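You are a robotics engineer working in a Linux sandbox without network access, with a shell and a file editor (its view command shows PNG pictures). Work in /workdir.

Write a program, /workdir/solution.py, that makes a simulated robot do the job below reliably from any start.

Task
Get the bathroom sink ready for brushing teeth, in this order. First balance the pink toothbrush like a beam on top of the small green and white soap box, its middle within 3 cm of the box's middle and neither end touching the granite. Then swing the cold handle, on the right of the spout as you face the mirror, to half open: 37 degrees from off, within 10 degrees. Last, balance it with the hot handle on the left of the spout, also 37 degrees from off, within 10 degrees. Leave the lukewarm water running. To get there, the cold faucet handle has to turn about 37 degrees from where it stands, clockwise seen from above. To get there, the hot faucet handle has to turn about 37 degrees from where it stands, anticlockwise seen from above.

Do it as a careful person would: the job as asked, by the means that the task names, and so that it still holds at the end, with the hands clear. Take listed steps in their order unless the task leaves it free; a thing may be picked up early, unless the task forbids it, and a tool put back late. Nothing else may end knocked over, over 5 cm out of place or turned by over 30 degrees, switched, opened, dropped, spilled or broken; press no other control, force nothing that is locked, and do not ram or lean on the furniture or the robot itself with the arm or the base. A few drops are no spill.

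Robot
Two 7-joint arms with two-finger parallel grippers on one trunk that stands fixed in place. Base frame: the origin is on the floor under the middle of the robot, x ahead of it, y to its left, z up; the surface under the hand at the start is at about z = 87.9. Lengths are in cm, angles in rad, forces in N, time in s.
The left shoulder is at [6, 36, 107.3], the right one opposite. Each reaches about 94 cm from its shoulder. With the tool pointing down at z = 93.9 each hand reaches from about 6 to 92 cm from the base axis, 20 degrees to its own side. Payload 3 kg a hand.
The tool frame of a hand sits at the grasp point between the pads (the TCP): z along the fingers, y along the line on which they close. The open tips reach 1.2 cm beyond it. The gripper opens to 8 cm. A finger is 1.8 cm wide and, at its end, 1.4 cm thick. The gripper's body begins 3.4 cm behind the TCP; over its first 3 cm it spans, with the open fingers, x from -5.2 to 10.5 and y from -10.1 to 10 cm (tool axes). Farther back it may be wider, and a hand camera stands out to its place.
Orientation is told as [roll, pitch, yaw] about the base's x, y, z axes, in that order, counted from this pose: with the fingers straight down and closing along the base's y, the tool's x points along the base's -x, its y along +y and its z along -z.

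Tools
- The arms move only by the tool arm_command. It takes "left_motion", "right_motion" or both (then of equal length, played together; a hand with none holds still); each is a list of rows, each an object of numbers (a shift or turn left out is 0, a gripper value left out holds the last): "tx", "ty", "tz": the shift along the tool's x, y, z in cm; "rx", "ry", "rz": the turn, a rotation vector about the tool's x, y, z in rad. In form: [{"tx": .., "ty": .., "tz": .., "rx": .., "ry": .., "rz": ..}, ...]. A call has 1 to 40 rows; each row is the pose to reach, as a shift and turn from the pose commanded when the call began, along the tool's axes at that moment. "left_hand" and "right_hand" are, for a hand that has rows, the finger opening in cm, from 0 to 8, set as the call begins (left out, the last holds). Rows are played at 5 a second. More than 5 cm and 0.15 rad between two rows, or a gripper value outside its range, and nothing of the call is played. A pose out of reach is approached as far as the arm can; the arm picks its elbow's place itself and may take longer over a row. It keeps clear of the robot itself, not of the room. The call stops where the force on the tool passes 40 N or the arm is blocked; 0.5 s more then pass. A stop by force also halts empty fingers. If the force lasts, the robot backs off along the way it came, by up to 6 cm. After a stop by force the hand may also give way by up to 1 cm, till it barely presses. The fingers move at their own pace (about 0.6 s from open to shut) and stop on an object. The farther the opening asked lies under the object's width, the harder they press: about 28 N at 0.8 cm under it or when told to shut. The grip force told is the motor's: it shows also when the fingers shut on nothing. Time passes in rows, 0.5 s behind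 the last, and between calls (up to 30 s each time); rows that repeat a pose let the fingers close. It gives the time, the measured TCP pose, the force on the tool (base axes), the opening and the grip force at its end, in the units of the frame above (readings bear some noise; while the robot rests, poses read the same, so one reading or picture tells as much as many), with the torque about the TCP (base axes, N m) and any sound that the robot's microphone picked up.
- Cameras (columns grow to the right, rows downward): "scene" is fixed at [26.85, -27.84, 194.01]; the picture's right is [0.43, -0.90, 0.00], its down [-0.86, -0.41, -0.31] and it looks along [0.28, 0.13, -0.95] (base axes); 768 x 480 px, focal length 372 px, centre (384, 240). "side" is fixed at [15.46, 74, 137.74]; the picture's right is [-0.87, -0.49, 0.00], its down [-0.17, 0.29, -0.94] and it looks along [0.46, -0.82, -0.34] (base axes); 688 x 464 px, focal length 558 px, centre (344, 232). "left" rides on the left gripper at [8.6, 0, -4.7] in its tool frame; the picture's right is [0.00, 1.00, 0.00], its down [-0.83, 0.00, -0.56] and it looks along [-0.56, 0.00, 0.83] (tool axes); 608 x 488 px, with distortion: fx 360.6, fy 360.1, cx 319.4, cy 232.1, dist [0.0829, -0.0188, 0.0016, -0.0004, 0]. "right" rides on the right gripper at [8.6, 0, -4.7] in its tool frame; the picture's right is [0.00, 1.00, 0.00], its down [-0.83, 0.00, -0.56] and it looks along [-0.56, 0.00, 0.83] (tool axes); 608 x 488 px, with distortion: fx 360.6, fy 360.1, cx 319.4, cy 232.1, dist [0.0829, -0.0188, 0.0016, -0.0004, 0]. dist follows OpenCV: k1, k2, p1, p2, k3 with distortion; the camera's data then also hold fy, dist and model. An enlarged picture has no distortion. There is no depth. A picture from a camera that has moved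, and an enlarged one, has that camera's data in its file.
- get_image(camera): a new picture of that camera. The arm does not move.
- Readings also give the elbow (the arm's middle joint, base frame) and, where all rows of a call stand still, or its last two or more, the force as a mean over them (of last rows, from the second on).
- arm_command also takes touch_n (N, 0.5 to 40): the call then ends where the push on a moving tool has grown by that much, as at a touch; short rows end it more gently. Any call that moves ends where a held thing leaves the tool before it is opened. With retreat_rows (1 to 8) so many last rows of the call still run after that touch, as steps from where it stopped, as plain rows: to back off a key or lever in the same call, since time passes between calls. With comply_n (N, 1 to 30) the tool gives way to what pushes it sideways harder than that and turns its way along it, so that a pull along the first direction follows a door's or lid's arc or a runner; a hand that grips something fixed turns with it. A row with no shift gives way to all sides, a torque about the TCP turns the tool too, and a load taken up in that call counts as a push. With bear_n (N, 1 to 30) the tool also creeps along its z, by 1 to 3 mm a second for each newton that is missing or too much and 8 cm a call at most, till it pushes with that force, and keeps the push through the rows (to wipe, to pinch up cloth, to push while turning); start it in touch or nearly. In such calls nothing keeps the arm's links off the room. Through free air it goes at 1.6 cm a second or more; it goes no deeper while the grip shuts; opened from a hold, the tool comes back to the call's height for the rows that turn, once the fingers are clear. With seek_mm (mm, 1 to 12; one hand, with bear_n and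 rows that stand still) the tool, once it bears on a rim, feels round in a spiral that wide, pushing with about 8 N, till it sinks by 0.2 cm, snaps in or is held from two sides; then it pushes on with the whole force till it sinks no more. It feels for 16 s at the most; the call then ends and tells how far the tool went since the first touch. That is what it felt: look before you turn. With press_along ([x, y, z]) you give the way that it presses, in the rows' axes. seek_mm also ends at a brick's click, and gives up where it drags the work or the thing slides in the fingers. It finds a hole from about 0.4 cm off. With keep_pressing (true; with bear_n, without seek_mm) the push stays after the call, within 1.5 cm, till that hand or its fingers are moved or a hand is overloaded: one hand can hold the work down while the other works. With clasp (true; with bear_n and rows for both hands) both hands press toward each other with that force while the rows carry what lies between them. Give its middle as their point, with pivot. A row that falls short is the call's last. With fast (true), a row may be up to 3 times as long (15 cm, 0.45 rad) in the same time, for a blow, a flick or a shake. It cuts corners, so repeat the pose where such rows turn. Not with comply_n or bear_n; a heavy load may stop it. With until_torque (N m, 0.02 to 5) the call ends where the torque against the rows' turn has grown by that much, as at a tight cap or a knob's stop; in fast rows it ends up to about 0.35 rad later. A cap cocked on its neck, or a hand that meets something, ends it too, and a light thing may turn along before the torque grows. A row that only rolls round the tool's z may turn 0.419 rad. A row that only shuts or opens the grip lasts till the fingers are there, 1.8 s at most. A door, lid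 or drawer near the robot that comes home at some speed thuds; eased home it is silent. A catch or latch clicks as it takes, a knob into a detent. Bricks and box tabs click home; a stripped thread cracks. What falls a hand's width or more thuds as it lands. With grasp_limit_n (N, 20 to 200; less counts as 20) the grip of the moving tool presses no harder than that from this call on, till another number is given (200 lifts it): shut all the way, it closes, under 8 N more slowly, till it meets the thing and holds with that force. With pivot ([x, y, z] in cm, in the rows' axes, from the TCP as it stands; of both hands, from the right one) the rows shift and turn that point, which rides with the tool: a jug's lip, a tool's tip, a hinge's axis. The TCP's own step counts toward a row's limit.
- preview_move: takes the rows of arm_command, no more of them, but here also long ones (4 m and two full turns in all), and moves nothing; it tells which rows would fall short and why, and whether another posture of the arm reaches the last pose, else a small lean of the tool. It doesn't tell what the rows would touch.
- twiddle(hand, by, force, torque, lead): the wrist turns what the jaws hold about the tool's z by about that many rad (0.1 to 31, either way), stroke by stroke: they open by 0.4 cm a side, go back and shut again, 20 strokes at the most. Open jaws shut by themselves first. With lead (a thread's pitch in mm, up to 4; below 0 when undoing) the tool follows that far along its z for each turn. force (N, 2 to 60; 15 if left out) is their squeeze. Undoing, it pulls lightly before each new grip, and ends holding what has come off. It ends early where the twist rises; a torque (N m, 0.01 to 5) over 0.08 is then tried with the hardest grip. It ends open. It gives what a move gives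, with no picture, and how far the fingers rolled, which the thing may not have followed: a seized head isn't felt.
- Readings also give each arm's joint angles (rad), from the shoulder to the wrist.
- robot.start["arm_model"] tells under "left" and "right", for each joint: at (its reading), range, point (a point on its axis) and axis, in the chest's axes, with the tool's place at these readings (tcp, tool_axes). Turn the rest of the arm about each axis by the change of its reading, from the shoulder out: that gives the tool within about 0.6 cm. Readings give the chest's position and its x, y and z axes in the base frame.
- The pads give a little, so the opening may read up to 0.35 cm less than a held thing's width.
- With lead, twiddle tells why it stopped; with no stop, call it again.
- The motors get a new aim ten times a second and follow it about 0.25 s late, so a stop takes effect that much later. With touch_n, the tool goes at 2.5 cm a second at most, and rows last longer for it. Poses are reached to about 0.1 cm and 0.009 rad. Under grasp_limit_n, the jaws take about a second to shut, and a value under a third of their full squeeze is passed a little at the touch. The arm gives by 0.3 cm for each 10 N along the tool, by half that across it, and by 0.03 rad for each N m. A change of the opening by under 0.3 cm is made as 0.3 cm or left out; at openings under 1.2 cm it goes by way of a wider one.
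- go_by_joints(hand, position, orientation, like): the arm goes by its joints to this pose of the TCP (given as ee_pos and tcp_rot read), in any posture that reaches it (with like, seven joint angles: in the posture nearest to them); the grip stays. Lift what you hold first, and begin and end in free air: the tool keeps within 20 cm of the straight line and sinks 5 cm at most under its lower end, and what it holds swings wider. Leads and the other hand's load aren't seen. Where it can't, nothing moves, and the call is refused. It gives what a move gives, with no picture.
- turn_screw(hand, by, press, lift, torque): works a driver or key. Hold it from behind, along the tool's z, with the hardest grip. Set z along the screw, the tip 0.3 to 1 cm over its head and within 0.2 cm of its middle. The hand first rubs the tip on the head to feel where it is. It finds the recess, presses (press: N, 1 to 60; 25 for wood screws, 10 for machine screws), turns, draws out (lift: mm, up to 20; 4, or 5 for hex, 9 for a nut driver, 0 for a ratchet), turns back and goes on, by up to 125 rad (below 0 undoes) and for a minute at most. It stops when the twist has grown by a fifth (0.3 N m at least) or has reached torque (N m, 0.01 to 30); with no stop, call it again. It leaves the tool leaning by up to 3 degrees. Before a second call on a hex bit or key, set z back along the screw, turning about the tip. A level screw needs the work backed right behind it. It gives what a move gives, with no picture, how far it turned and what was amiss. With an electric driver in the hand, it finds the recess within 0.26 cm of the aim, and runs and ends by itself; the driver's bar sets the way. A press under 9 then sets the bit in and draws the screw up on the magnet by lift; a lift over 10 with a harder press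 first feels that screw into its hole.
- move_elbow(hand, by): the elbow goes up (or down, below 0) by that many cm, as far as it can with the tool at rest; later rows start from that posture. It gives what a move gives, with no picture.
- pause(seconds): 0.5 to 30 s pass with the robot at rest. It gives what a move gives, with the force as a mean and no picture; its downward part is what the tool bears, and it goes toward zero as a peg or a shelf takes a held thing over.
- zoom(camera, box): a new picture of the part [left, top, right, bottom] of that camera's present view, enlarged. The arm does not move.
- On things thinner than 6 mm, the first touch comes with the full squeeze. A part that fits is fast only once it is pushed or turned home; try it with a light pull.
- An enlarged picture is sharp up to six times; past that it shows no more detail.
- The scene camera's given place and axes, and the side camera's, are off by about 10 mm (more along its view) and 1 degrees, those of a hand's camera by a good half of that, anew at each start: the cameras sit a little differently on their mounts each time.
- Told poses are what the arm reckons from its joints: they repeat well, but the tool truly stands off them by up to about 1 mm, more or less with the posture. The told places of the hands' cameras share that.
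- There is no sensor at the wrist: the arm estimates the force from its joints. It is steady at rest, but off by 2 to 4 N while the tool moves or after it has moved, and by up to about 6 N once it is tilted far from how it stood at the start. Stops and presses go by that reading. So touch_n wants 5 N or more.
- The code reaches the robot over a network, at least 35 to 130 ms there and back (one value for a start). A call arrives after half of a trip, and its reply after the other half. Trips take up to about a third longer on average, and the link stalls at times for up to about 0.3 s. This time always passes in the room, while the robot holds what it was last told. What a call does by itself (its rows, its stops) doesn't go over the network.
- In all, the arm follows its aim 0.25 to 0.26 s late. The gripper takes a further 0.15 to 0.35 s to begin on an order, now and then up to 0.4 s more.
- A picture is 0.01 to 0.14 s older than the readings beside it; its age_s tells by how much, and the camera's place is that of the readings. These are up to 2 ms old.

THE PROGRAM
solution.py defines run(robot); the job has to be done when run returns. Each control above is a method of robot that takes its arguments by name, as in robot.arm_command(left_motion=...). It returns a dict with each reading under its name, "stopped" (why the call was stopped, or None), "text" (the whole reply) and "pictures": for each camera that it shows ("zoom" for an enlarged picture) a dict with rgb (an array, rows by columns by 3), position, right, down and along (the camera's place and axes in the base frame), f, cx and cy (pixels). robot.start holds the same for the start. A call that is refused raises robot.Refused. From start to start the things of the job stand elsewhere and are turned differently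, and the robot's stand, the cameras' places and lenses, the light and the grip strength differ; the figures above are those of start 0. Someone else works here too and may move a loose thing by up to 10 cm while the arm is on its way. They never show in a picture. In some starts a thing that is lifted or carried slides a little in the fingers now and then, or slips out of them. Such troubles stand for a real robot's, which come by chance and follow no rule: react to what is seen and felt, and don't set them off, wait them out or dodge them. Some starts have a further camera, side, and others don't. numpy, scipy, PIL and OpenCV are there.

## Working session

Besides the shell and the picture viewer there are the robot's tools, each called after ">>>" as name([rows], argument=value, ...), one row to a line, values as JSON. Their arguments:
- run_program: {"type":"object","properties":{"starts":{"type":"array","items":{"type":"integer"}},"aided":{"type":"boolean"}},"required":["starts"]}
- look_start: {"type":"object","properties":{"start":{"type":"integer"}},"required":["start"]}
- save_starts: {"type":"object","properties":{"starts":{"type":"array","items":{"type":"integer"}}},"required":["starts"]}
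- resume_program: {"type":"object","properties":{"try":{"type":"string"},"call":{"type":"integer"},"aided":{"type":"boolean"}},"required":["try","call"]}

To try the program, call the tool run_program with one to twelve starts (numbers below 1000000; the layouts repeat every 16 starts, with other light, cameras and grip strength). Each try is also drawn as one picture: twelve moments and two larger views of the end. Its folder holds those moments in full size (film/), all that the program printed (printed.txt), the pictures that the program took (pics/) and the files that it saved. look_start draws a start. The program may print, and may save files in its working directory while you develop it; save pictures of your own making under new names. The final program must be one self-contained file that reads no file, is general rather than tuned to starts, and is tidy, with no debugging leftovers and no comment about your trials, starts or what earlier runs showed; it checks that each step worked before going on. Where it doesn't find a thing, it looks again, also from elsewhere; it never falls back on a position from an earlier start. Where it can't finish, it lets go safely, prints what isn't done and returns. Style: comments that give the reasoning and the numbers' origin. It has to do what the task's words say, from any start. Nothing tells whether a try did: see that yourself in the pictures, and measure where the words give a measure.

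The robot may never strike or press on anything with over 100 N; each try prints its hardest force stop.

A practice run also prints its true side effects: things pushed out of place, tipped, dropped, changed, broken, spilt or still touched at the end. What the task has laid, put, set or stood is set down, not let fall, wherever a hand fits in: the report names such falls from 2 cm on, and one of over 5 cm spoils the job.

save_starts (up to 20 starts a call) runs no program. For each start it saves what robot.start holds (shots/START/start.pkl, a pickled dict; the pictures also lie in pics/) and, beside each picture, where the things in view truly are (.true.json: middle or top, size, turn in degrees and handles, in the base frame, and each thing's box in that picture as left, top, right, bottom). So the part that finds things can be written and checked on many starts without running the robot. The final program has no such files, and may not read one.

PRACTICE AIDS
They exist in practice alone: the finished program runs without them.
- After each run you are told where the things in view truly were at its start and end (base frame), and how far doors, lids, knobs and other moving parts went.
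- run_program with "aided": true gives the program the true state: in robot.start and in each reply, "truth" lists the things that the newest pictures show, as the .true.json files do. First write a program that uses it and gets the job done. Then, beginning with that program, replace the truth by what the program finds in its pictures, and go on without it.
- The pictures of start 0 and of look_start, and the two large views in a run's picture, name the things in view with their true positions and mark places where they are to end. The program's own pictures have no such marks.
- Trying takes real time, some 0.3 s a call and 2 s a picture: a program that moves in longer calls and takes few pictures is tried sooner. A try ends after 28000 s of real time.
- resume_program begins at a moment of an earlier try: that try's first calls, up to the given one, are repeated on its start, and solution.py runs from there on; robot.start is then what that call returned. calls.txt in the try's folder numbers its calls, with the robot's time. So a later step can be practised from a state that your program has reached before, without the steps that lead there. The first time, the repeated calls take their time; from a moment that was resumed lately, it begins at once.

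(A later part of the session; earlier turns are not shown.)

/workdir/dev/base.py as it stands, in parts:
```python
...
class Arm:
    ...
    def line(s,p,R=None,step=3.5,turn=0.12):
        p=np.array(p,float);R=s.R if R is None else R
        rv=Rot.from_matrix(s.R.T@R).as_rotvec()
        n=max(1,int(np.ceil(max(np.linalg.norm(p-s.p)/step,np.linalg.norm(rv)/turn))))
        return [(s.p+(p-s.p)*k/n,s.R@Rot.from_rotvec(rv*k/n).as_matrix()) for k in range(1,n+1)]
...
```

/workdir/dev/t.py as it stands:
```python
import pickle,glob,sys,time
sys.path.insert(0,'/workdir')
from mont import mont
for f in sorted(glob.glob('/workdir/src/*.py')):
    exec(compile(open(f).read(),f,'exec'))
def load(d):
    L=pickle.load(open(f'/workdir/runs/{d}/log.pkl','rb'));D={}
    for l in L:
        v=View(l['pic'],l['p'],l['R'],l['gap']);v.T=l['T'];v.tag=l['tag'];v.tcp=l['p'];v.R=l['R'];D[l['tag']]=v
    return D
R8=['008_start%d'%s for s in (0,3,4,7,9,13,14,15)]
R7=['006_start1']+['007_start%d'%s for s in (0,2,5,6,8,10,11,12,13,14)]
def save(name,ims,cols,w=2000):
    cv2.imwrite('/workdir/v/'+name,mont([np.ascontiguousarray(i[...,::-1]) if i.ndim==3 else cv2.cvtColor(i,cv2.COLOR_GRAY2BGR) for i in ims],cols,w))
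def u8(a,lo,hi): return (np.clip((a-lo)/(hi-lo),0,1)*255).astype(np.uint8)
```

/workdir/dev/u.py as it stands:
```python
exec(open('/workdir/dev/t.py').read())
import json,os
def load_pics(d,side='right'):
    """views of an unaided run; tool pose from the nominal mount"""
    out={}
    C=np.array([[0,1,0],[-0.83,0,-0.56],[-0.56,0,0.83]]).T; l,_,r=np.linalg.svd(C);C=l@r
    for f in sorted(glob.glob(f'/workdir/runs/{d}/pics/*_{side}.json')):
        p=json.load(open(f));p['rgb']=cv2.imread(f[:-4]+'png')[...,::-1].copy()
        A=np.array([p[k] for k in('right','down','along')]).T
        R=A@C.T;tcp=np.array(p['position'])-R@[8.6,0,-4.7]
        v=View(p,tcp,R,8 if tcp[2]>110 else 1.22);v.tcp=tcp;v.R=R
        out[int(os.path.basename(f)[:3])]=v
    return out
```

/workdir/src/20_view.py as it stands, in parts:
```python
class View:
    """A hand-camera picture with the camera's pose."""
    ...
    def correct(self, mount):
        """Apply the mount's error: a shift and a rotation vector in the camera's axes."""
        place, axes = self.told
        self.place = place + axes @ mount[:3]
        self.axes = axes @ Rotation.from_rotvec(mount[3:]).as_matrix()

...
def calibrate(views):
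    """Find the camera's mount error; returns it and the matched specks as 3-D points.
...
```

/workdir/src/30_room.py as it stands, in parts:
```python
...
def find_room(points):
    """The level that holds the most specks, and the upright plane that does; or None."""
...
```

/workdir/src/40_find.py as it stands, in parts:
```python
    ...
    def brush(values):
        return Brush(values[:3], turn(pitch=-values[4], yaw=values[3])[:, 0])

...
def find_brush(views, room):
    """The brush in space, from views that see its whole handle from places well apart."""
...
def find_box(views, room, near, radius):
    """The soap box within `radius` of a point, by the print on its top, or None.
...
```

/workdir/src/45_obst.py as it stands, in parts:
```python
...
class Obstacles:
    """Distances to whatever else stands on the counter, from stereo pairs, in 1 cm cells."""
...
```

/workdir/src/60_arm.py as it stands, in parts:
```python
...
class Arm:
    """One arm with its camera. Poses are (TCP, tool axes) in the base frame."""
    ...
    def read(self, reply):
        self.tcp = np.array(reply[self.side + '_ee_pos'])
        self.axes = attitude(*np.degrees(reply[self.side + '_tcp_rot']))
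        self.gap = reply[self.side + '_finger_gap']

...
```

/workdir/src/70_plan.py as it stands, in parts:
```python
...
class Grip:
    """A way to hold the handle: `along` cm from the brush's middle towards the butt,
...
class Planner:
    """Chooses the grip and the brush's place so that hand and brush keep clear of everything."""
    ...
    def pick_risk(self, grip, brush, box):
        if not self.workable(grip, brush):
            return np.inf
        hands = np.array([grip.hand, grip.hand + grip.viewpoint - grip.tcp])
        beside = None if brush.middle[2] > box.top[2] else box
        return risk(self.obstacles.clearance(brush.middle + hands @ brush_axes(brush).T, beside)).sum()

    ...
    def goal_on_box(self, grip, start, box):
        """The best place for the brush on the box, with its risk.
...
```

>>> run_program(starts=[3,9,10,11,12,13,14,15])

```text
start 3: the program ran to its end; ended at 147 s after 103 calls; force stops 0; side effects: none; picture: runs/011_start3/film.png
truly, at the start (base frame, cm): pink toothbrush middle [41.7, -46.4, 88.6], turned 180.0 degrees; bar soap box middle [74.3, -40.7, 89.5], turned -30.0 degrees; cold faucet handle middle [77.7, 16.2, 94.4], turned to 0.0 degrees (shut 0.0, open 75.0); hot faucet handle middle [77.7, 28.9, 94.4], turned to 0.0 degrees (shut 0.0, open 75.0); blue soap pump middle [74.7, 7.1, 107.2], slid to -0.0 (shut 0.0, open 1.3); tall plastic cup middle [71.5, -12.6, 96.3], turned -125.0 degrees; orange washcloth middle [43.5, -17.3, 89.0], its own corners [[52.5, -7.1, 88.2], [50.9, -6.8, 88.7], [50.9, -6.5, 89.3], [52.6, -8.7, 89.7]], 27% lying open; mini hair clip jaw middle [56.5, -9.3, 88.4], turned to -0.0 degrees (shut 0.0, open 55.0); mini hair clip middle [56.9,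 -9.4, 88.4], turned -110.0 degrees; mini hair clip jaw middle [60.0, -14.0, 88.4], turned to -0.0 degrees (shut 0.0, open 55.0); mini hair clip middle [60.0, -14.4, 88.4], turned -170.0 degrees; lilac soap pump middle [78.4, -2.1, 104.4], slid to -0.0 (shut 0.0, open 1.3); sink drain lift rod middle [80.9, 22.6, 95.1], slid to -0.0 (shut 0.0, open 2.4); blue soap bottle middle [75.2, 6.5, 96.1], turned -145.0 degrees; wipes tub lid middle [55.7, 62.7, 109.4], turned to -0.0 degrees (shut 0.0, open 120.0); bathroom spray middle [66.3, 55.0, 100.9], turned -30.0 degrees
truly, at the end (base frame, cm): pink toothbrush middle [73.2, -39.7, 91.8], turned 144.0 degrees; bar soap box middle [74.3, -40.7, 89.5], turned -30.0 degrees; cold faucet handle middle [77.0, 16.5, 94.4], turned to 37.2 degrees (shut 0.0, open 75.0); hot faucet handle middle [77.0, 28.6, 94.4], turned to 39.2 degrees (shut 0.0, open 75.0); orange washcloth middle [43.5, -17.3, 89.0], its own corners [[52.5, -7.1, 88.2], [50.9, -6.8, 88.7], [50.9, -6.5, 89.3], [52.6, -8.7, 89.7]], 27% lying open; bathroom spray trigger middle [64.4, 51.7, 108.7], turned to -0.0 degrees (shut 0.0, open 22.0); wipes tub lid middle [55.7, 62.7, 109.4], turned to -0.0 degrees (shut 0.0, open 120.0)
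truly, parts that move: cold faucet handle turns from 0 (shut) to 75 (open) degrees: 0 at the start, 0 to 37.2 on the way, 37.2 at the end; hot faucet handle turns from 0 (shut) to 75 (open) degrees: 0 at the start, 0 to 39.2 on the way, 39.2 at the end; blue soap pump slides from 0 (shut) to 13 (open) mm: -0 at the start, -0 to -0 on the way, -0 at the end; mini hair clip jaw turns from 0 (shut) to 55 (open) degrees: -0 at the start, -0 to -0 on the way, -0 at the end; mini hair clip jaw turns from 0 (shut) to 55 (open) degrees: -0 at the start, -0 to -0 on the way, -0 at the end; lilac soap pump slides from 0 (shut) to 13 (open) mm: -0 at the start, -0 to -0 on the way, -0 at the end; sink drain lift rod slides from 0 (shut) to 24 (open) mm: -0 at the start, -0 to -0 on the way, -0 at the end; wipes tub lid turns from 0 (shut) to 120 (open) degrees: -0 at the start, -0 to -0 on the way, -0 at the end
[8] find_room Room[82.81  0.   87.91] 0.0
[10] find_room Room[82.83  0.   87.91] 0.0
[10] find_brush Brush[ 41.56 -46.36  88.36] h-0.1 p-0.0
[10] find_box Box[ 74.23 -40.69  91.11] 330
[10] plan Grip-0.8 z[ 0.21  0.   -0.98] cam-1 Brush[ 73.09 -39.93  91.56] h-36.1 p-0.0 True
[12] pick Brush[ 41.6  -46.37  88.36] h-0.2 p-0.0
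[13] box_match 0.99
[23] find_brush Brush[ 73.61 -40.06  91.56] h-35.2 p0.0
[23] find_box Box[ 74.23 -40.69  91.11] 330
[31] find_room Room[83.03  0.   87.86] 0.5
[31] find_tap Tap[77.7  22.78 87.86] 0.5
[33] find_room Room[83.    0.   87.84] 0.4
[33] find_tap Tap[77.7  22.68 87.84] 0.4
[33] angle 2.50
[35] angle 39.00
[35] angle 3.50
[37] angle 38.50
[37] angle 38.50

start 9: the program ran to its end; ended at 155 s after 105 calls; force stops 0; side effects: none; picture: runs/011_start9/film.png
truly, at the start (base frame, cm): pink toothbrush middle [43.3, -31.2, 88.6], turned 180.0 degrees; bar soap box middle [67.0, -37.6, 89.5], turned 113.0 degrees; cold faucet handle middle [77.7, 16.2, 94.4], turned to 0.0 degrees (shut 0.0, open 75.0); hot faucet handle middle [77.7, 28.9, 94.4], turned to 0.0 degrees (shut 0.0, open 75.0); tall plastic cup middle [71.5, -12.6, 96.3], turned -125.0 degrees; mini hair clip middle [60.0, -14.4, 88.4], turned -170.0 degrees; mini hair clip jaw middle [60.0, -14.0, 88.4], turned to -0.0 degrees (shut 0.0, open 55.0); lilac soap pump middle [78.4, -2.1, 104.4], slid to -0.0 (shut 0.0, open 1.3); bathroom spray trigger middle [64.4, 51.7, 108.7], turned to -0.0 degrees (shut 0.0, open 22.0); mini hair clip middle [56.9, -9.4, 88.4], turned -110.0 degrees; mini hair clip jaw middle [56.5, -9.3, 88.4], turned to -0.0 degrees (shut 0.0, open 55.0); orange washcloth middle [43.5, -17.3, 89.0], its own corners [[52.5, -7.1, 88.2], [50.9, -6.8, 88.7], [50.9, -6.5, 89.3], [52.6, -8.7, 89.7]], 27% lying open; blue soap pump middle [74.7, 7.1, 107.2], slid to -0.0 (shut 0.0, open 1.3); lilac soap bottle middle [79.0, -2.6, 94.7], turned -130.0 degrees; bathroom spray middle [66.3, 55.0, 100.9], turned -30.0 degrees; blue soap bottle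 middle [75.2, 6.5, 96.1], turned -145.0 degrees
truly, at the end (base frame, cm): pink toothbrush middle [65.7, -38.1, 91.8], turned -180.0 degrees; bar soap box middle [67.0, -37.6, 89.5], turned 113.0 degrees; cold faucet handle middle [77.0, 16.5, 94.4], turned to 39.1 degrees (shut 0.0, open 75.0); hot faucet handle middle [77.0, 28.7, 94.4], turned to 37.5 degrees (shut 0.0, open 75.0); bathroom spray trigger middle [64.4, 51.7, 108.7], turned to -0.0 degrees (shut 0.0, open 22.0); orange washcloth middle [43.5, -17.3, 89.0], its own corners [[52.5, -7.1, 88.2], [50.9, -6.8, 88.7], [50.9, -6.5, 89.3], [52.6, -8.7, 89.7]], 27% lying open; wipes tub middle [55.8, 62.7, 98.4], turned -80.0 degrees
truly, parts that move: cold faucet handle turns from 0 (shut) to 75 (open) degrees: 0 at the start, 0 to 39.1 on the way, 39.1 at the end; hot faucet handle turns from 0 (shut) to 75 (open) degrees: 0 at the start, 0 to 37.5 on the way, 37.5 at the end; mini hair clip jaw turns from 0 (shut) to 55 (open) degrees: -0 at the start, -0 to -0 on the way, -0 at the end; lilac soap pump slides from 0 (shut) to 13 (open) mm: -0 at the start, -0 to -0 on the way, -0 at the end; bathroom spray trigger turns from 0 (shut) to 22 (open) degrees: -0 at the start, -0 to -0 on the way, -0 at the end; mini hair clip jaw turns from 0 (shut) to 55 (open) degrees: -0 at the start, -0 to -0 on the way, -0 at the end; blue soap pump slides from 0 (shut) to 13 (open) mm: -0 at the start, -0 to -0 on the way, -0 at the end; sink drain lift rod slides from 0 (shut) to 24 (open) mm: -0 at the start, -0 to -0 on the way, -0 at the end
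[8] find_room Room[83.    0.   87.85] -0.1
[10] find_room Room[82.98  0.   87.87] -0.1
[10] find_brush Brush[ 43.35 -31.29  88.32] h0.0 p-0.0
[10] find_box Box[ 66.98 -37.71  91.07] 114
[10] plan Grip-0.8 z[ 0.  0. -1.] cam-1 Brush[ 65.84 -38.09  91.52] h0.0 p0.0 True
[12] pick Brush[ 43.44 -31.23  88.32] h0.2 p-0.0
[13] box_match 0.98
[23] find_brush Brush[ 65.86 -38.11  91.52] h-0.1 p-0.0
[23] find_box Box[ 66.98 -37.71  91.07] 114
[31] find_room Room[82.89  0.   87.82] 0.0
[31] find_tap Tap[77.74 22.59 87.82] 0.0
[33] find_room Room[82.89  0.   87.82] -0.0
[33] find_tap Tap[77.74 22.69 87.82] -0.0
[33] angle 2.00
[35] angle 40.00
[35] angle 3.50
[37] angle 37.00
[37] angle 40.00

start 10: the program ran to its end; ended at 144 s after 105 calls; force stops 0; side effects: none; picture: runs/011_start10/film.png
truly, at the start (base frame, cm): pink toothbrush middle [46.6, -42.4, 88.6], turned 180.0 degrees; bar soap box middle [66.0, -33.6, 89.5], turned 28.0 degrees; cold faucet handle middle [77.7, 16.2, 94.4], turned to 0.0 degrees (shut 0.0, open 75.0); hot faucet handle middle [77.7, 28.9, 94.4], turned to 0.0 degrees (shut 0.0, open 75.0); tall plastic cup middle [71.5, -12.6, 96.3], turned -125.0 degrees; bathroom spray trigger middle [64.4, 51.7, 108.7], turned to -0.0 degrees (shut 0.0, open 22.0); mini hair clip middle [60.0, -14.4, 88.4], turned -170.0 degrees; mini hair clip jaw middle [60.0, -14.0, 88.4], turned to -0.0 degrees (shut 0.0, open 55.0); lilac soap pump middle [78.4, -2.1, 104.4], slid to -0.0 (shut 0.0, open 1.3); mini hair clip middle [56.9, -9.4, 88.4], turned -110.0 degrees; mini hair clip jaw middle [56.5, -9.3, 88.4], turned to -0.0 degrees (shut 0.0, open 55.0); wipes tub lid middle [55.7, 62.7, 109.4], turned to -0.0 degrees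 (shut 0.0, open 120.0); orange washcloth middle [43.5, -17.3, 89.0], its own corners [[52.5, -7.1, 88.2], [50.9, -6.8, 88.7], [50.9, -6.5, 89.3], [52.6, -8.7, 89.7]], 27% lying open; lilac soap bottle middle [79.0, -2.6, 94.7], turned -130.0 degrees; blue soap pump middle [74.7, 7.1, 107.2], slid to -0.0 (shut 0.0, open 1.3); bathroom spray middle [66.3, 55.0, 100.9], turned -30.0 degrees
truly, at the end (base frame, cm): pink toothbrush middle [64.8, -33.4, 91.8], turned 180.0 degrees; bar soap box middle [66.0, -33.6, 89.5], turned 28.0 degrees; cold faucet handle middle [77.0, 16.5, 94.4], turned to 36.9 degrees (shut 0.0, open 75.0); hot faucet handle middle [77.1, 28.7, 94.4], turned to 36.0 degrees (shut 0.0, open 75.0); bathroom spray trigger middle [64.4, 51.7, 108.7], turned to -0.0 degrees (shut 0.0, open 22.0); wipes tub lid middle [55.7, 62.7, 109.4], turned to -0.0 degrees (shut 0.0, open 120.0); paper towel roll middle [63.4, -61.4, 102.3], turned 180.0 degrees; orange washcloth middle [43.5, -17.3, 89.0], its own corners [[52.5, -7.1, 88.2], [50.9, -6.8, 88.7], [50.9, -6.5, 89.3], [52.6, -8.7, 89.7]], 27% lying open; wipes tub middle [55.8, 62.7, 98.4], turned -80.0 degrees
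truly, parts that move: cold faucet handle turns from 0 (shut) to 75 (open) degrees: 0 at the start, 0 to 36.9 on the way, 36.9 at the end; hot faucet handle turns from 0 (shut) to 75 (open) degrees: 0 at the start, 0 to 36 on the way, 36 at the end; bathroom spray trigger turns from 0 (shut) to 22 (open) degrees: -0 at the start, -0 to -0 on the way, -0 at the end; mini hair clip jaw turns from 0 (shut) to 55 (open) degrees: -0 at the start, -0 to -0 on the way, -0 at the end; lilac soap pump slides from 0 (shut) to 13 (open) mm: -0 at the start, -0 to -0 on the way, -0 at the end; mini hair clip jaw turns from 0 (shut) to 55 (open) degrees: -0 at the start, -0 to -0 on the way, -0 at the end; wipes tub lid turns from 0 (shut) to 120 (open) degrees: -0 at the start, -0 to -0 on the way, -0 at the end; blue soap pump slides from 0 (shut) to 13 (open) mm: -0 at the start, -0 to -0 on the way, -0 at the end
[8] find_room Room[82.83  0.   87.82] 0.3
[10] find_room Room[83.01  0.   87.87] -0.0
[10] find_brush Brush[ 46.87 -42.37  88.32] h-0.1 p-0.0
[10] find_box Box[ 66.01 -33.47  91.07] 30
[10] plan Grip-0.8 z[ 0.21  0.   -0.98] cam-1 Brush[ 64.87 -33.47  91.52] h-0.1 p-0.0 True
[12] pick Brush[ 46.73 -42.36  88.32] h-0.0 p-0.0
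[13] box_match 0.98
[23] find_brush Brush[ 65.1  -33.34  91.52] h-0.1 p-0.0
[23] find_box Box[ 66.01 -33.47  91.07] 30
[31] find_room Room[82.85  0.   87.98] -0.1
[31] find_tap Tap[77.73 22.49 87.98] -0.1
[33] find_room Room[82.93  0.   87.96] -0.0
[33] find_tap Tap[77.79 22.69 87.96] -0.0
[33] angle -0.50
[35] angle 38.50
[35] angle 5.00
[37] angle 36.00
[37] angle 38.50

start 11: the program ran to its end; ended at 153 s after 105 calls; force stops 0; side effects: none; picture: runs/011_start11/film.png
truly, at the start (base frame, cm): pink toothbrush middle [52.4, -32.9, 88.6], turned 180.0 degrees; bar soap box middle [70.4, -29.3, 89.5], turned 94.0 degrees; cold faucet handle middle [77.7, 16.2, 94.4], turned to 0.0 degrees (shut 0.0, open 75.0); hot faucet handle middle [77.7, 28.9, 94.4], turned to 0.0 degrees (shut 0.0, open 75.0); bathroom spray trigger middle [64.4, 51.7, 108.7], turned to -0.0 degrees (shut 0.0, open 22.0); lilac soap pump middle [78.4, -2.1, 104.4], slid to -0.0 (shut 0.0, open 1.3); tall plastic cup middle [71.5, -12.6, 96.3], turned -125.0 degrees; blue soap pump middle [74.7, 7.1, 107.2], slid to -0.0 (shut 0.0, open 1.3); bathroom spray middle [66.3, 55.0, 100.9], turned -30.0 degrees; lilac soap bottle middle [79.0, -2.6, 94.7], turned -130.0 degrees; glass spray trigger middle [76.2, 56.4, 111.5], turned to -0.0 degrees (shut 0.0, open 22.0); mini hair clip middle [60.0, -14.4, 88.4], turned -170.0 degrees; mini hair clip jaw middle [60.0, -14.0, 88.4], turned to -0.0 degrees (shut 0.0, open 55.0); wipes tub middle [55.8, 62.7, 98.4], turned -80.0 degrees; blue soap bottle middle [75.2, 6.5, 96.1], turned -145.0 degrees; sink drain lift rod middle [80.9, 22.6, 95.1], slid to -0.0 (shut 0.0, open 2.4)
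truly, at the end (base frame, cm): pink toothbrush middle [69.3, -29.0, 91.8], turned 150.0 degrees; bar soap box middle [70.4, -29.3, 89.5], turned 94.0 degrees; cold faucet handle middle [77.1, 16.4, 94.4], turned to 34.0 degrees (shut 0.0, open 75.0); hot faucet handle middle [77.0, 28.7, 94.4], turned to 38.5 degrees (shut 0.0, open 75.0); bathroom spray trigger middle [64.4, 51.7, 108.7], turned to -0.0 degrees (shut 0.0, open 22.0); orange washcloth middle [43.5, -17.3, 89.0], its own corners [[52.5, -7.1, 88.2], [50.9, -6.8, 88.7], [50.9, -6.5, 89.3], [52.6, -8.7, 89.7]], 27% lying open; wipes tub middle [55.8, 62.7, 98.4], turned -80.0 degrees
truly, parts that move: cold faucet handle turns from 0 (shut) to 75 (open) degrees: 0 at the start, 0 to 34 on the way, 34 at the end; hot faucet handle turns from 0 (shut) to 75 (open) degrees: 0 at the start, 0 to 38.5 on the way, 38.5 at the end; bathroom spray trigger turns from 0 (shut) to 22 (open) degrees: -0 at the start, -0 to -0 on the way, -0 at the end; lilac soap pump slides from 0 (shut) to 13 (open) mm: -0 at the start, -0 to -0 on the way, -0 at the end; blue soap pump slides from 0 (shut) to 13 (open) mm: -0 at the start, -0 to -0 on the way, -0 at the end; glass spray trigger turns from 0 (shut) to 22 (open) degrees: -0 at the start, -0 to -0 on the way, -0 at the end; mini hair clip jaw turns from 0 (shut) to 55 (open) degrees: -0 at the start, -0 to -0 on the way, -0 at the end; sink drain lift rod slides from 0 (shut) to 24 (open) mm: -0 at the start, -0 to -0 on the way, -0 at the end
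[8] find_room Room[82.8   0.   87.98] 0.0
[10] find_room Room[82.84  0.   87.96] -0.0
[10] find_brush Brush[ 52.28 -32.95  88.41] h-0.1 p0.0
[10] find_box Box[ 70.44 -29.41  91.16] 90
[10] plan Grip2.0 z[-0.17  0.   -0.98] cam-1 Brush[ 69.3  -29.03  91.61] h-30.1 p-0.0 True
[12] pick Brush[ 52.37 -32.93  88.41] h-0.1 p0.0
[13] box_match 0.92
[23] find_brush Brush[ 69.48 -29.19  91.61] h-30.3 p0.0
[23] find_box Box[ 70.44 -29.41  91.16] 90
[31] find_room Room[82.95  0.   87.97] -0.1
[31] find_tap Tap[77.83 22.07 87.97] -0.1
[33] find_room Room[82.92  0.   87.97] -0.1
[33] find_tap Tap[77.82 22.32 87.97] -0.1
[33] angle 1.50
[35] angle 34.50
[35] angle 2.00
[37] angle 37.50
[37] angle 34.50

start 12: the program ran to its end; ended at 176 s after 125 calls; force stops 0; side effects: none; picture: runs/011_start12/film.png
truly, at the start (base frame, cm): pink toothbrush middle [54.0, -41.0, 88.6], turned -180.0 degrees; bar soap box middle [71.3, -37.9, 89.5], turned 166.0 degrees; cold faucet handle middle [72.7, 21.2, 94.4], turned to 0.0 degrees (shut 0.0, open 75.0); hot faucet handle middle [72.7, 34.0, 94.4], turned to 0.0 degrees (shut 0.0, open 75.0); tall plastic cup middle [66.5, -7.6, 96.3], turned -125.0 degrees; mini hair clip middle [55.0, -9.4, 88.4], turned -170.0 degrees; mini hair clip jaw middle [55.0, -9.0, 88.4], turned to -0.0 degrees (shut 0.0, open 55.0); mini hair clip middle [51.9, -4.4, 88.4], turned -110.0 degrees; mini hair clip jaw middle [51.5, -4.2, 88.4], turned to -0.0 degrees (shut 0.0, open 55.0); bathroom spray middle [61.2, 60.0, 100.9], turned -30.0 degrees; orange washcloth middle [38.5, -12.2, 89.0], its own corners [[47.5, -2.1, 88.2], [45.9, -1.8, 88.7], [45.9, -1.5, 89.3], [47.6, -3.7, 89.7]], 27% lying open; lilac soap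 pump middle [73.4, 2.9, 104.4], slid to -0.0 (shut 0.0, open 1.3); sink drain lift rod middle [75.9, 27.6, 95.1], slid to -0.0 (shut 0.0, open 2.4); blue soap pump middle [69.7, 12.1, 107.2], slid to -0.0 (shut 0.0, open 1.3); lilac soap bottle middle [74.0, 2.4, 94.7], turned -130.0 degrees; glass spray middle [72.4, 65.0, 102.3], turned -20.0 degrees
truly, at the end (base frame, cm): pink toothbrush middle [69.8, -37.5, 91.8], turned 138.0 degrees; bar soap box middle [71.3, -37.9, 89.5], turned 166.0 degrees; cold faucet handle middle [72.1, 21.5, 94.4], turned to 34.3 degrees (shut 0.0, open 75.0); hot faucet handle middle [72.0, 33.7, 94.4], turned to 39.6 degrees (shut 0.0, open 75.0); orange washcloth middle [38.5, -12.2, 89.0], its own corners [[47.5, -2.1, 88.2], [45.9, -1.8, 88.7], [45.9, -1.5, 89.3], [47.6, -3.7, 89.7]], 27% lying open; bathroom spray middle [61.2, 60.0, 100.9], turned -30.0 degrees; mini hair clip middle [55.0, -9.4, 88.4], turned -170.0 degrees; mini hair clip jaw middle [55.0, -9.0, 88.4], turned to -0.0 degrees (shut 0.0, open 55.0); paper towel roll middle [58.4, -56.4, 102.3], turned -180.0 degrees; mini hair clip jaw middle [51.5, -4.2, 88.4], turned to -0.0 degrees (shut 0.0, open 55.0)
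truly, parts that move: cold faucet handle turns from 0 (shut) to 75 (open) degrees: 0 at the start, 0 to 34.3 on the way, 34.3 at the end; hot faucet handle turns from 0 (shut) to 75 (open) degrees: 0 at the start, 0 to 39.6 on the way, 39.6 at the end; mini hair clip jaw turns from 0 (shut) to 55 (open) degrees: -0 at the start, -0 to -0 on the way, -0 at the end; mini hair clip jaw turns from 0 (shut) to 55 (open) degrees: -0 at the start, -0 to -0 on the way, -0 at the end; lilac soap pump slides from 0 (shut) to 13 (open) mm: -0 at the start, -0 to -0 on the way, -0 at the end; sink drain lift rod slides from 0 (shut) to 24 (open) mm: -0 at the start, -0 to -0 on the way, -0 at the end; blue soap pump slides from 0 (shut) to 13 (open) mm: -0 at the start, -0 to -0 on the way, -0 at the end; mini hair clip jaw turns from 0 (shut) to 55 (open) degrees: -0 at the start, -0 to -0 on the way, -0 at the end
[8] find_room Room[77.91  0.   87.87] 0.0
[10] find_room Room[77.97  0.   87.88] -0.0
[10] find_brush Brush[ 53.9  -40.99  88.33] h0.1 p-0.0
[10] find_box Box[ 71.37 -37.89  91.08] 168
[10] plan None
[20] find_brush Brush[ 53.89 -40.98  88.33] h0.2 p-0.0
[20] find_box Box[ 71.37 -37.89  91.08] 168
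[20] plan Grip-0.8 z[ 0.21  0.   -0.98] cam-1 Brush[ 69.85 -37.51  91.53] h-41.8 p-0.0 True
[22] pick Brush[ 54.14 -41.01  88.33] h0.0 p-0.0
[23] box_match 0.95
[33] find_brush Brush[ 70.2  -37.76  91.53] h-42.0 p0.0
[33] find_box Box[ 71.37 -37.89  91.08] 168
[41] find_room Room[77.88  0.   87.91] -0.2
[41] find_tap Tap[72.81 27.28 87.91] -0.2
[43] find_room Room[77.92  0.   87.92] -0.1
[43] find_tap Tap[72.82 27.28 87.92] -0.1
[43] angle 2.50
[45] angle 35.50
[45] angle 4.00
[47] angle 39.00
[47] angle 35.50

start 13: the program ran to its end; ended at 145 s after 105 calls; force stops 0; side effects: none; picture: runs/011_start13/film.png
truly, at the start (base frame, cm): pink toothbrush middle [48.0, -35.9, 88.6], turned -180.0 degrees; bar soap box middle [62.5, -19.5, 89.5], turned -77.0 degrees; cold faucet handle middle [67.7, 26.2, 94.4], turned to 0.0 degrees (shut 0.0, open 75.0); hot faucet handle middle [67.7, 39.0, 94.4], turned to 0.0 degrees (shut 0.0, open 75.0); tall plastic cup middle [61.5, -2.6, 96.3], turned -125.0 degrees; lilac soap pump middle [68.4, 7.9, 104.4], slid to -0.0 (shut 0.0, open 1.3); mini hair clip jaw middle [50.0, -4.0, 88.4], turned to -0.0 degrees (shut 0.0, open 55.0); mini hair clip middle [50.0, -4.4, 88.4], turned -170.0 degrees; mini hair clip middle [46.9, 0.6, 88.4], turned -110.0 degrees; mini hair clip jaw middle [46.5, 0.8, 88.4], turned to -0.0 degrees (shut 0.0, open 55.0); blue soap pump middle [64.7, 17.1, 107.2], slid to -0.0 (shut 0.0, open 1.3); orange washcloth middle [33.5, -7.2, 89.0], its own corners [[42.5, 2.9, 88.2], [40.9, 3.2, 88.7], [40.9, 3.5, 89.3], [42.6, 1.3, 89.7]], 27% lying open; lilac soap bottle middle [69.0, 7.4, 94.7], turned -130.0 degrees; blue soap bottle middle [65.2, 16.5, 96.1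], turned -145.0 degrees; sink drain lift rod middle [70.9, 32.6, 95.1], slid to -0.0 (shut 0.0, open 2.4); bathroom spray middle [56.2, 65.0, 100.9], turned -30.0 degrees
truly, at the end (base frame, cm): pink toothbrush middle [61.2, -20.5, 91.8], turned -150.0 degrees; bar soap box middle [62.5, -19.5, 89.5], turned -77.0 degrees; cold faucet handle middle [67.0, 26.5, 94.4], turned to 37.1 degrees (shut 0.0, open 75.0); hot faucet handle middle [67.0, 38.7, 94.4], turned to 37.6 degrees (shut 0.0, open 75.0); bathroom spray trigger middle [54.3, 61.8, 108.7], turned to -0.0 degrees (shut 0.0, open 22.0); orange washcloth middle [33.5, -7.2, 89.0], its own corners [[42.5, 2.9, 88.2], [40.9, 3.2, 88.7], [40.9, 3.5, 89.3], [42.6, 1.3, 89.7]], 27% lying open; blue soap pump middle [64.7, 17.1, 107.2], slid to -0.0 (shut 0.0, open 1.3); mini hair clip middle [50.0, -4.4, 88.4], turned -170.0 degrees; tall plastic cup middle [61.5, -2.6, 96.3], turned -125.0 degrees; mini hair clip jaw middle [50.0, -4.0, 88.4], turned to -0.0 degrees (shut 0.0, open 55.0); mini hair clip jaw middle [46.5, 0.8, 88.4], turned to -0.0 degrees (shut 0.0, open 55.0); mini hair clip middle [46.9, 0.6, 88.4], turned -110.0 degrees; bathroom spray middle [56.2, 65.0, 100.9], turned -30.0 degrees; paper towel roll middle [53.4, -51.4, 102.3], turned -180.0 degrees
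truly, parts that move: cold faucet handle turns from 0 (shut) to 75 (open) degrees: 0 at the start, 0 to 37.1 on the way, 37.1 at the end; hot faucet handle turns from 0 (shut) to 75 (open) degrees: 0 at the start, 0 to 37.6 on the way, 37.6 at the end; lilac soap pump slides from 0 (shut) to 13 (open) mm: -0 at the start, -0 to -0 on the way, -0 at the end; mini hair clip jaw turns from 0 (shut) to 55 (open) degrees: -0 at the start, -0 to -0 on the way, -0 at the end; mini hair clip jaw turns from 0 (shut) to 55 (open) degrees: -0 at the start, -0 to -0 on the way, -0 at the end; blue soap pump slides from 0 (shut) to 13 (open) mm: -0 at the start, -0 to -0 on the way, -0 at the end; sink drain lift rod slides from 0 (shut) to 24 (open) mm: -0 at the start, -0 to -0 on the way, -0 at the end; mini hair clip jaw turns from 0 (shut) to 55 (open) degrees: -0 at the start, -0 to -0 on the way, -0 at the end
[8] find_room Room[72.81  0.   87.92] 0.0
[10] find_room Room[72.88  0.   87.94] -0.1
[10] find_brush Brush[ 47.82 -36.09  88.39] h0.1 p-0.0
[10] find_box Box[ 62.28 -19.74  91.14] 282
[10] plan Grip-0.8 z[ 0.21  0.   -0.98] cam-1 Brush[ 61.14 -20.5   91.59] h30.1 p0.0 True
[12] pick Brush[ 47.9  -35.99  88.39] h0.1 p-0.0
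[13] box_match 0.98
[23] find_brush Brush[ 61.23 -20.57  91.59] h29.9 p0.0
[23] find_box Box[ 62.28 -19.74  91.14] 282
[31] find_room Room[73.03  0.   87.81] 0.0
[31] find_tap Tap[67.87 32.7  87.81] 0.0
[33] find_room Room[73.02  0.   87.82] 0.0
[33] find_tap Tap[67.86 32.6  87.82] 0.0
[33] angle 2.50
[35] angle 38.00
[35] angle 3.00
[37] angle 37.00
[37] angle 38.50

start 14: the program ran to its end; ended at 321 s after 251 calls; force stops 0; side effects: none; picture: runs/011_start14/film.png
truly, at the start (base frame, cm): pink toothbrush middle [48.9, -64.3, 88.6], turned 180.0 degrees; bar soap box middle [63.5, -57.5, 89.5], turned 30.0 degrees; cold faucet handle middle [67.7, -3.8, 94.4], turned to 0.0 degrees (shut 0.0, open 75.0); hot faucet handle middle [67.7, 9.0, 94.4], turned to 0.0 degrees (shut 0.0, open 75.0); orange washcloth middle [33.5, -37.3, 89.0], its own corners [[42.5, -27.1, 88.2], [40.9, -26.8, 88.7], [40.9, -26.5, 89.3], [42.6, -28.7, 89.7]], 27% lying open; mini hair clip jaw middle [46.5, -29.2, 88.4], turned to -0.0 degrees (shut 0.0, open 55.0); mini hair clip middle [46.8, -29.4, 88.4], turned -110.0 degrees; mini hair clip jaw middle [49.9, -34.0, 88.4], turned to -0.0 degrees (shut 0.0, open 55.0); mini hair clip middle [50.0, -34.4, 88.4], turned -170.0 degrees; tall plastic cup middle [61.5, -32.6, 96.3], turned -125.0 degrees; lilac soap pump middle [68.4, -22.1, 104.4], slid to -0.0 (shut 0.0, open 1.3); blue soap pump middle [64.7, -12.9, 107.2], slid to -0.0 (shut 0.0, open 1.3); bathroom spray trigger middle [54.4, 31.8, 108.7], turned to -0.0 degrees (shut 0.0, open 22.0); lilac soap bottle middle [69.0, -22.6, 94.7], turned -130.0 degrees; blue soap bottle middle [65.2, -13.5, 96.1], turned -145.0 degrees; wipes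 tub lid middle [45.7, 42.7, 109.4], turned to -0.0 degrees (shut 0.0, open 120.0)
truly, at the end (base frame, cm): pink toothbrush middle [61.6, -57.6, 91.8], turned 179.0 degrees; bar soap box middle [63.5, -57.5, 89.5], turned 30.0 degrees; cold faucet handle middle [67.0, -3.5, 94.4], turned to 37.6 degrees (shut 0.0, open 75.0); hot faucet handle middle [67.0, 8.7, 94.4], turned to 36.6 degrees (shut 0.0, open 75.0); blue soap pump middle [64.7, -12.9, 107.2], slid to -0.0 (shut 0.0, open 1.3); bathroom spray trigger middle [54.4, 31.8, 108.7], turned to -0.0 degrees (shut 0.0, open 22.0); orange washcloth middle [33.5, -37.3, 89.0], its own corners [[42.5, -27.1, 88.2], [40.9, -26.8, 88.7], [40.9, -26.5, 89.3], [42.6, -28.7, 89.7]], 27% lying open; sink drain lift rod middle [70.9, 2.6, 95.1], slid to -0.0 (shut 0.0, open 2.4); glass spray trigger middle [66.1, 36.4, 111.5], turned to -0.0 degrees (shut 0.0, open 22.0); wipes tub lid middle [45.7, 42.7, 109.4], turned to -0.0 degrees (shut 0.0, open 120.0); mini hair clip middle [50.0, -34.4, 88.4], turned -170.0 degrees; tall plastic cup middle [61.5, -32.6, 96.3], turned -125.0 degrees; mini hair clip jaw middle [49.9, -34.0, 88.4], turned to -0.0 degrees (shut 0.0, open 55.0); blue soap bottle middle [65.2, -13.5, 96.1], turned -145.0 degrees; lilac soap pump middle [68.4, -22.1, 104.4], slid to -0.0 (shut 0.0, open 1.3); mini hair clip jaw middle [46.5, -29.2, 88.4], turned to -0.0 degrees (shut 0.0, open 55.0)
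truly, parts that move: cold faucet handle turns from 0 (shut) to 75 (open) degrees: 0 at the start, 0 to 37.6 on the way, 37.6 at the end; hot faucet handle turns from 0 (shut) to 75 (open) degrees: 0 at the start, 0 to 36.6 on the way, 36.6 at the end; mini hair clip jaw turns from 0 (shut) to 55 (open) degrees: -0 at the start, -0 to -0 on the way, -0 at the end; mini hair clip jaw turns from 0 (shut) to 55 (open) degrees: -0 at the start, -0 to -0 on the way, -0 at the end; lilac soap pump slides from 0 (shut) to 13 (open) mm: -0 at the start, -0 to -0 on the way, -0 at the end; blue soap pump slides from 0 (shut) to 13 (open) mm: -0 at the start, -0 to -0 on the way, -0 at the end; bathroom spray trigger turns from 0 (shut) to 22 (open) degrees: -0 at the start, -0 to -0 on the way, -0 at the end; wipes tub lid turns from 0 (shut) to 120 (open) degrees: -0 at the start, -0 to -0 on the way, -0 at the end
[8] find_room Room[72.91  0.   87.94] 0.0
[10] find_room Room[72.98  0.   87.97] -0.1
[10] find_brush Brush[ 48.86 -64.49  88.42] h-0.3 p0.0
[10] find_box Box[ 63.38 -57.74  91.17] 30
[10] plan Grip-0.8 z[ 0.21  0.   -0.98] cam-1 Brush[ 61.86 -57.74  91.62] h-0.3 p-0.0 True
[11] pick None
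[21] find_brush Brush[ 57.67 -68.98  88.42] h-1.3 p-0.0
[21] find_box Box[ 63.38 -57.74  91.17] 30
[21] plan None
[31] find_brush Brush[ 57.66 -68.97  88.42] h-1.3 p0.0
[31] find_box Box[ 63.38 -57.74  91.17] 30
[31] plan None
[41] find_brush Brush[ 57.65 -68.97  88.42] h-1.3 p-0.0
[41] find_box Box[ 63.38 -57.74  91.17] 30
[41] plan None
[51] find_brush Brush[ 57.65 -68.96  88.42] h-1.3 p-0.0
[51] find_box Box[ 63.38 -57.74  91.17] 30
[51] plan None
[61] find_brush Brush[ 57.66 -68.97  88.42] h-1.3 p0.0
[61] find_box Box[ 63.38 -57.74  91.17] 30
[61] plan None
[71] find_brush Brush[ 57.65 -68.95  88.42] h-1.3 p-0.0
[71] find_box Box[ 63.38 -57.74  91.17] 30
[71] plan None
[81] find_brush Brush[ 57.65 -68.94  88.42] h-1.3 p-0.0
[81] find_box Box[ 63.38 -57.74  91.17] 30
[81] plan Grip2.0 z[-0.17  0.   -0.98] cam-1 Brush[ 61.86 -57.74  91.62] h-1.3 p-0.0 True
[83] pick Brush[ 57.79 -68.96  88.42] h-1.1 p-0.0
[84] box_match 0.96
[94] find_brush Brush[ 62.25 -57.81  91.62] h-1.5 p0.0
[94] find_box Box[ 63.38 -57.74  91.17] 30
[102] find_room Room[73.01  0.   87.88] -0.0
[102] find_tap Tap[67.86  2.74 87.88] -0.0
[104] find_room Room[73.    0.   87.87] 0.0
[104] find_tap Tap[67.85  2.59 87.87] 0.0
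[104] angle 2.00
[106] angle 39.00
[106] angle 3.00
[108] angle 36.50
[108] angle 38.50
  hindered left [ 44.53   5.24 124.72] for [ 36.     3.54 125.  ] {}

start 15: the program ran to its end; ended at 154 s after 104 calls; force stops 0; side effects: none; picture: runs/011_start15/film.png
truly, at the start (base frame, cm): pink toothbrush middle [48.5, -38.6, 88.6], turned 180.0 degrees; bar soap box middle [70.0, -43.6, 89.5], turned 109.0 degrees; cold faucet handle middle [77.7, 16.2, 94.4], turned to 0.0 degrees (shut 0.0, open 75.0); hot faucet handle middle [77.7, 28.9, 94.4], turned to 0.0 degrees (shut 0.0, open 75.0); orange washcloth middle [43.5, -17.3, 89.0], its own corners [[52.5, -7.1, 88.2], [50.9, -6.8, 88.7], [50.9, -6.5, 89.3], [52.6, -8.7, 89.7]], 27% lying open; mini hair clip jaw middle [56.5, -9.3, 88.4], turned to -0.0 degrees (shut 0.0, open 55.0); mini hair clip middle [56.9, -9.4, 88.4], turned -110.0 degrees; mini hair clip jaw middle [60.0, -14.0, 88.4], turned to -0.0 degrees (shut 0.0, open 55.0); mini hair clip middle [60.0, -14.4, 88.4], turned -170.0 degrees; tall plastic cup middle [71.5, -12.6, 96.3], turned -125.0 degrees; bathroom spray trigger middle [64.4, 51.7, 108.7], turned to -0.0 degrees (shut 0.0, open 22.0); lilac soap pump middle [78.4, -2.1, 104.4], slid to -0.0 (shut 0.0, open 1.3); blue soap pump middle [74.7, 7.1, 107.2], slid to -0.0 (shut 0.0, open 1.3); bathroom spray middle [66.3, 55.0, 100.9], turned -30.0 degrees; lilac soap bottle middle [79.0, -2.6, 94.7], turned -130.0 degrees; blue soap bottle middle [75.2, 6.5, 96.1], turned -145.0 degrees
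truly, at the end (base frame, cm): pink toothbrush middle [68.7, -44.1, 91.8], turned -180.0 degrees; bar soap box middle [70.0, -43.6, 89.5], turned 109.0 degrees; cold faucet handle middle [77.1, 16.4, 94.4], turned to 35.2 degrees (shut 0.0, open 75.0); hot faucet handle middle [77.0, 28.6, 94.4], turned to 39.3 degrees (shut 0.0, open 75.0); bathroom spray trigger middle [64.4, 51.7, 108.7], turned to -0.0 degrees (shut 0.0, open 22.0); orange washcloth middle [43.5, -17.3, 89.0], its own corners [[52.5, -7.1, 88.2], [50.9, -6.8, 88.7], [50.9, -6.5, 89.3], [52.6, -8.7, 89.7]], 27% lying open; wipes tub middle [55.8, 62.7, 98.4], turned -80.0 degrees
truly, parts that move: cold faucet handle turns from 0 (shut) to 75 (open) degrees: 0 at the start, 0 to 35.2 on the way, 35.2 at the end; hot faucet handle turns from 0 (shut) to 75 (open) degrees: 0 at the start, 0 to 39.3 on the way, 39.3 at the end; mini hair clip jaw turns from 0 (shut) to 55 (open) degrees: -0 at the start, -0 to -0 on the way, -0 at the end; mini hair clip jaw turns from 0 (shut) to 55 (open) degrees: -0 at the start, -0 to -0 on the way, -0 at the end; bathroom spray trigger turns from 0 (shut) to 22 (open) degrees: -0 at the start, -0 to -0 on the way, -0 at the end; lilac soap pump slides from 0 (shut) to 13 (open) mm: -0 at the start, -0 to -0 on the way, -0 at the end; blue soap pump slides from 0 (shut) to 13 (open) mm: -0 at the start, -0 to -0 on the way, -0 at the end; sink drain lift rod slides from 0 (shut) to 24 (open) mm: -0 at the start, -0 to -0 on the way, -0 at the end
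[8] find_room Room[82.7   0.   87.93] -0.1
[10] find_room Room[82.78  0.   87.87] -0.0
[10] find_brush Brush[ 48.29 -38.69  88.32] h0.1 p-0.0
[10] find_box Box[ 69.78 -43.69  91.07] 108
[10] plan Grip2.0 z[-0.17  0.   -0.98] cam-1 Brush[ 68.64 -44.07  91.52] h0.1 p0.0 True
[12] pick Brush[ 48.42 -38.66  88.32] h0.1 p-0.0
[13] box_match 0.98
[23] find_brush Brush[ 68.68 -44.11  91.52] h-0.2 p0.0
[23] find_box Box[ 69.78 -43.69  91.07] 108
[31] find_room Room[82.98  0.   87.98] -0.0
[31] find_tap Tap[77.84 22.45 87.98] -0.0
[33] find_room Room[83.    0.   87.99] -0.0
[33] find_tap Tap[77.85 22.5  87.99] -0.0
[33] angle 0.00
[35] angle 36.00
[35] angle 4.50
[37] angle 39.00
[37] angle 35.50
```

```bash
cd /workdir; cat >> dev/u.py <<'EOF'
def loadm(d):
    L=pickle.load(open(f'/workdir/runs/{d}/log.pkl','rb'));out=[]
    mounts={l['tag'][0]:l['mount'] for l in L}
    for l in L:
        v=View(l['pic'],l['p'],l['R'],l['gap']);v.tag=l['tag'];v.tcp=l['p'];v.R=l['R'];v.correct(mounts[v.tag[0]]);out.append(v)
    return out
def room_of(V):
    m,pts=calibrate(V[:10]);return find_room(pts)
class FakeArm:
    shoulder=np.array([6,-36,107.3]);wrist_back=None
    def __init__(self):
        st=pickle.load(open(sorted(glob.glob('/workdir/shots/*/start.pkl'))[0],'rb'))
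        class R: start=st
        self.a=Arm(R,'right');self.cramped=self.a.cramped
    def can_reach(self,p): return True
def obst_image(ob,brush,box,z=5):
    d=ob.distance[:,:,z]
    im=cv2.cvtColor(u8(d,0,10),cv2.COLOR_GRAY2RGB);im[d<=0]=(255,0,0);im[(d>0)&(d<0.8)&(ob.distance[:,:,30]>0.8)]=(0,0,255)
    im=cv2.resize(im,None,fx=6,fy=6,interpolation=cv2.INTER_NEAREST)
    P=lambda p:(int((p[1]+120)*6),int(p[0]*6))
    cv2.line(im,P(brush.middle-9*brush.axis),P(brush.middle+9*brush.axis),(255,0,255),3);cv2.circle(im,P(box.top),18,(0,200,0),2)
    return im[100:520,150:750][::-1,::-1]
EOF
cat > dev/t14.py <<'EOF'
exec(open('/workdir/dev/u.py').read())
ims=[]
for d,idx in (('011_start12',(0,10)),('011_start14',(11,21,31,71))):
    V=loadm(d);room=room_of(V)
    for i in idx:
        vs=V[i:i+10];brush=find_brush(vs,room);box=find_box(vs,room,(room.origin[0]-30,-45),40)
        ob=Obstacles(vs,room,brush,box);pl=Planner(FakeArm(),room,ob)
        grips=[Grip(*g) for g in itertools.product((2.0, 0.6, -0.8), (-12, 0, 10, 22), (0,))]
        print(d,i,'pick',np.round([pl.pick_risk(g,brush,box) for g in grips],1))
        print('     goal',np.round([pl.goal_on_box(g,brush,box)[0] for g in grips],1))
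        ims.append(obst_image(ob,brush,box,2))
    if d[-2:]=='14': save('b.png',[v.rgb for v in V[11:21:2]]+[V[82].rgb],3,1500)
save('a.png',ims,3,1800)
EOF
python3 dev/t14.py
```

```text
011_start12 0 pick [2.6 2.1 2.8 2.2 2.4 2.7 2.8 2.6 2.4 2.3 2.8 2.6]
     goal [ 1.8  4.7 30.5 81.8  1.4  1.9  8.1 75.8  0.8  1.5  3.5 72.2]
011_start12 10 pick [0.2 0.2 0.3 0.3 0.1 0.3 0.4 0.3 0.  0.2 0.4 0.4]
     goal [ 1.4  4.1 30.6 81.9  0.7  1.6  7.5 76.   0.5  0.8  2.7 72.3]
011_start14 11 pick [2.7 2.7 1.8 2.4 2.7 2.7 2.7 1.8 2.7 2.6 2.6 2.7]
     goal [ 0.2  0.2  0.2 19.1  0.2  0.2  0.2  2.2  0.2  0.2  0.2  1. ]
011_start14 21 pick [5.4 3.8 2.9 2.3 5.1 4.3 3.7 1.8 5.3 4.8 5.1 2.7]
     goal [ 0.4  0.2  0.2 18.8  0.4  0.3  0.2  2.1  0.4  0.3  0.3  1. ]
011_start14 31 pick [4.5 3.5 3.1 2.6 5.  4.2 5.  2.2 4.9 4.5 5.3 3.9]
     goal [ 0.4  0.3  0.2 18.6  0.4  0.4  0.3  2.1  0.5  0.4  0.4  1. ]
011_start14 71 pick [2.5 1.5 1.1 1.8 2.2 1.2 1.8 1.3 2.5 1.7 1.8 2. ]
     goal [ 0.2  0.1  0.2 18.5  0.2  0.1  0.2  2.1  0.2  0.1  0.1  1. ]
```

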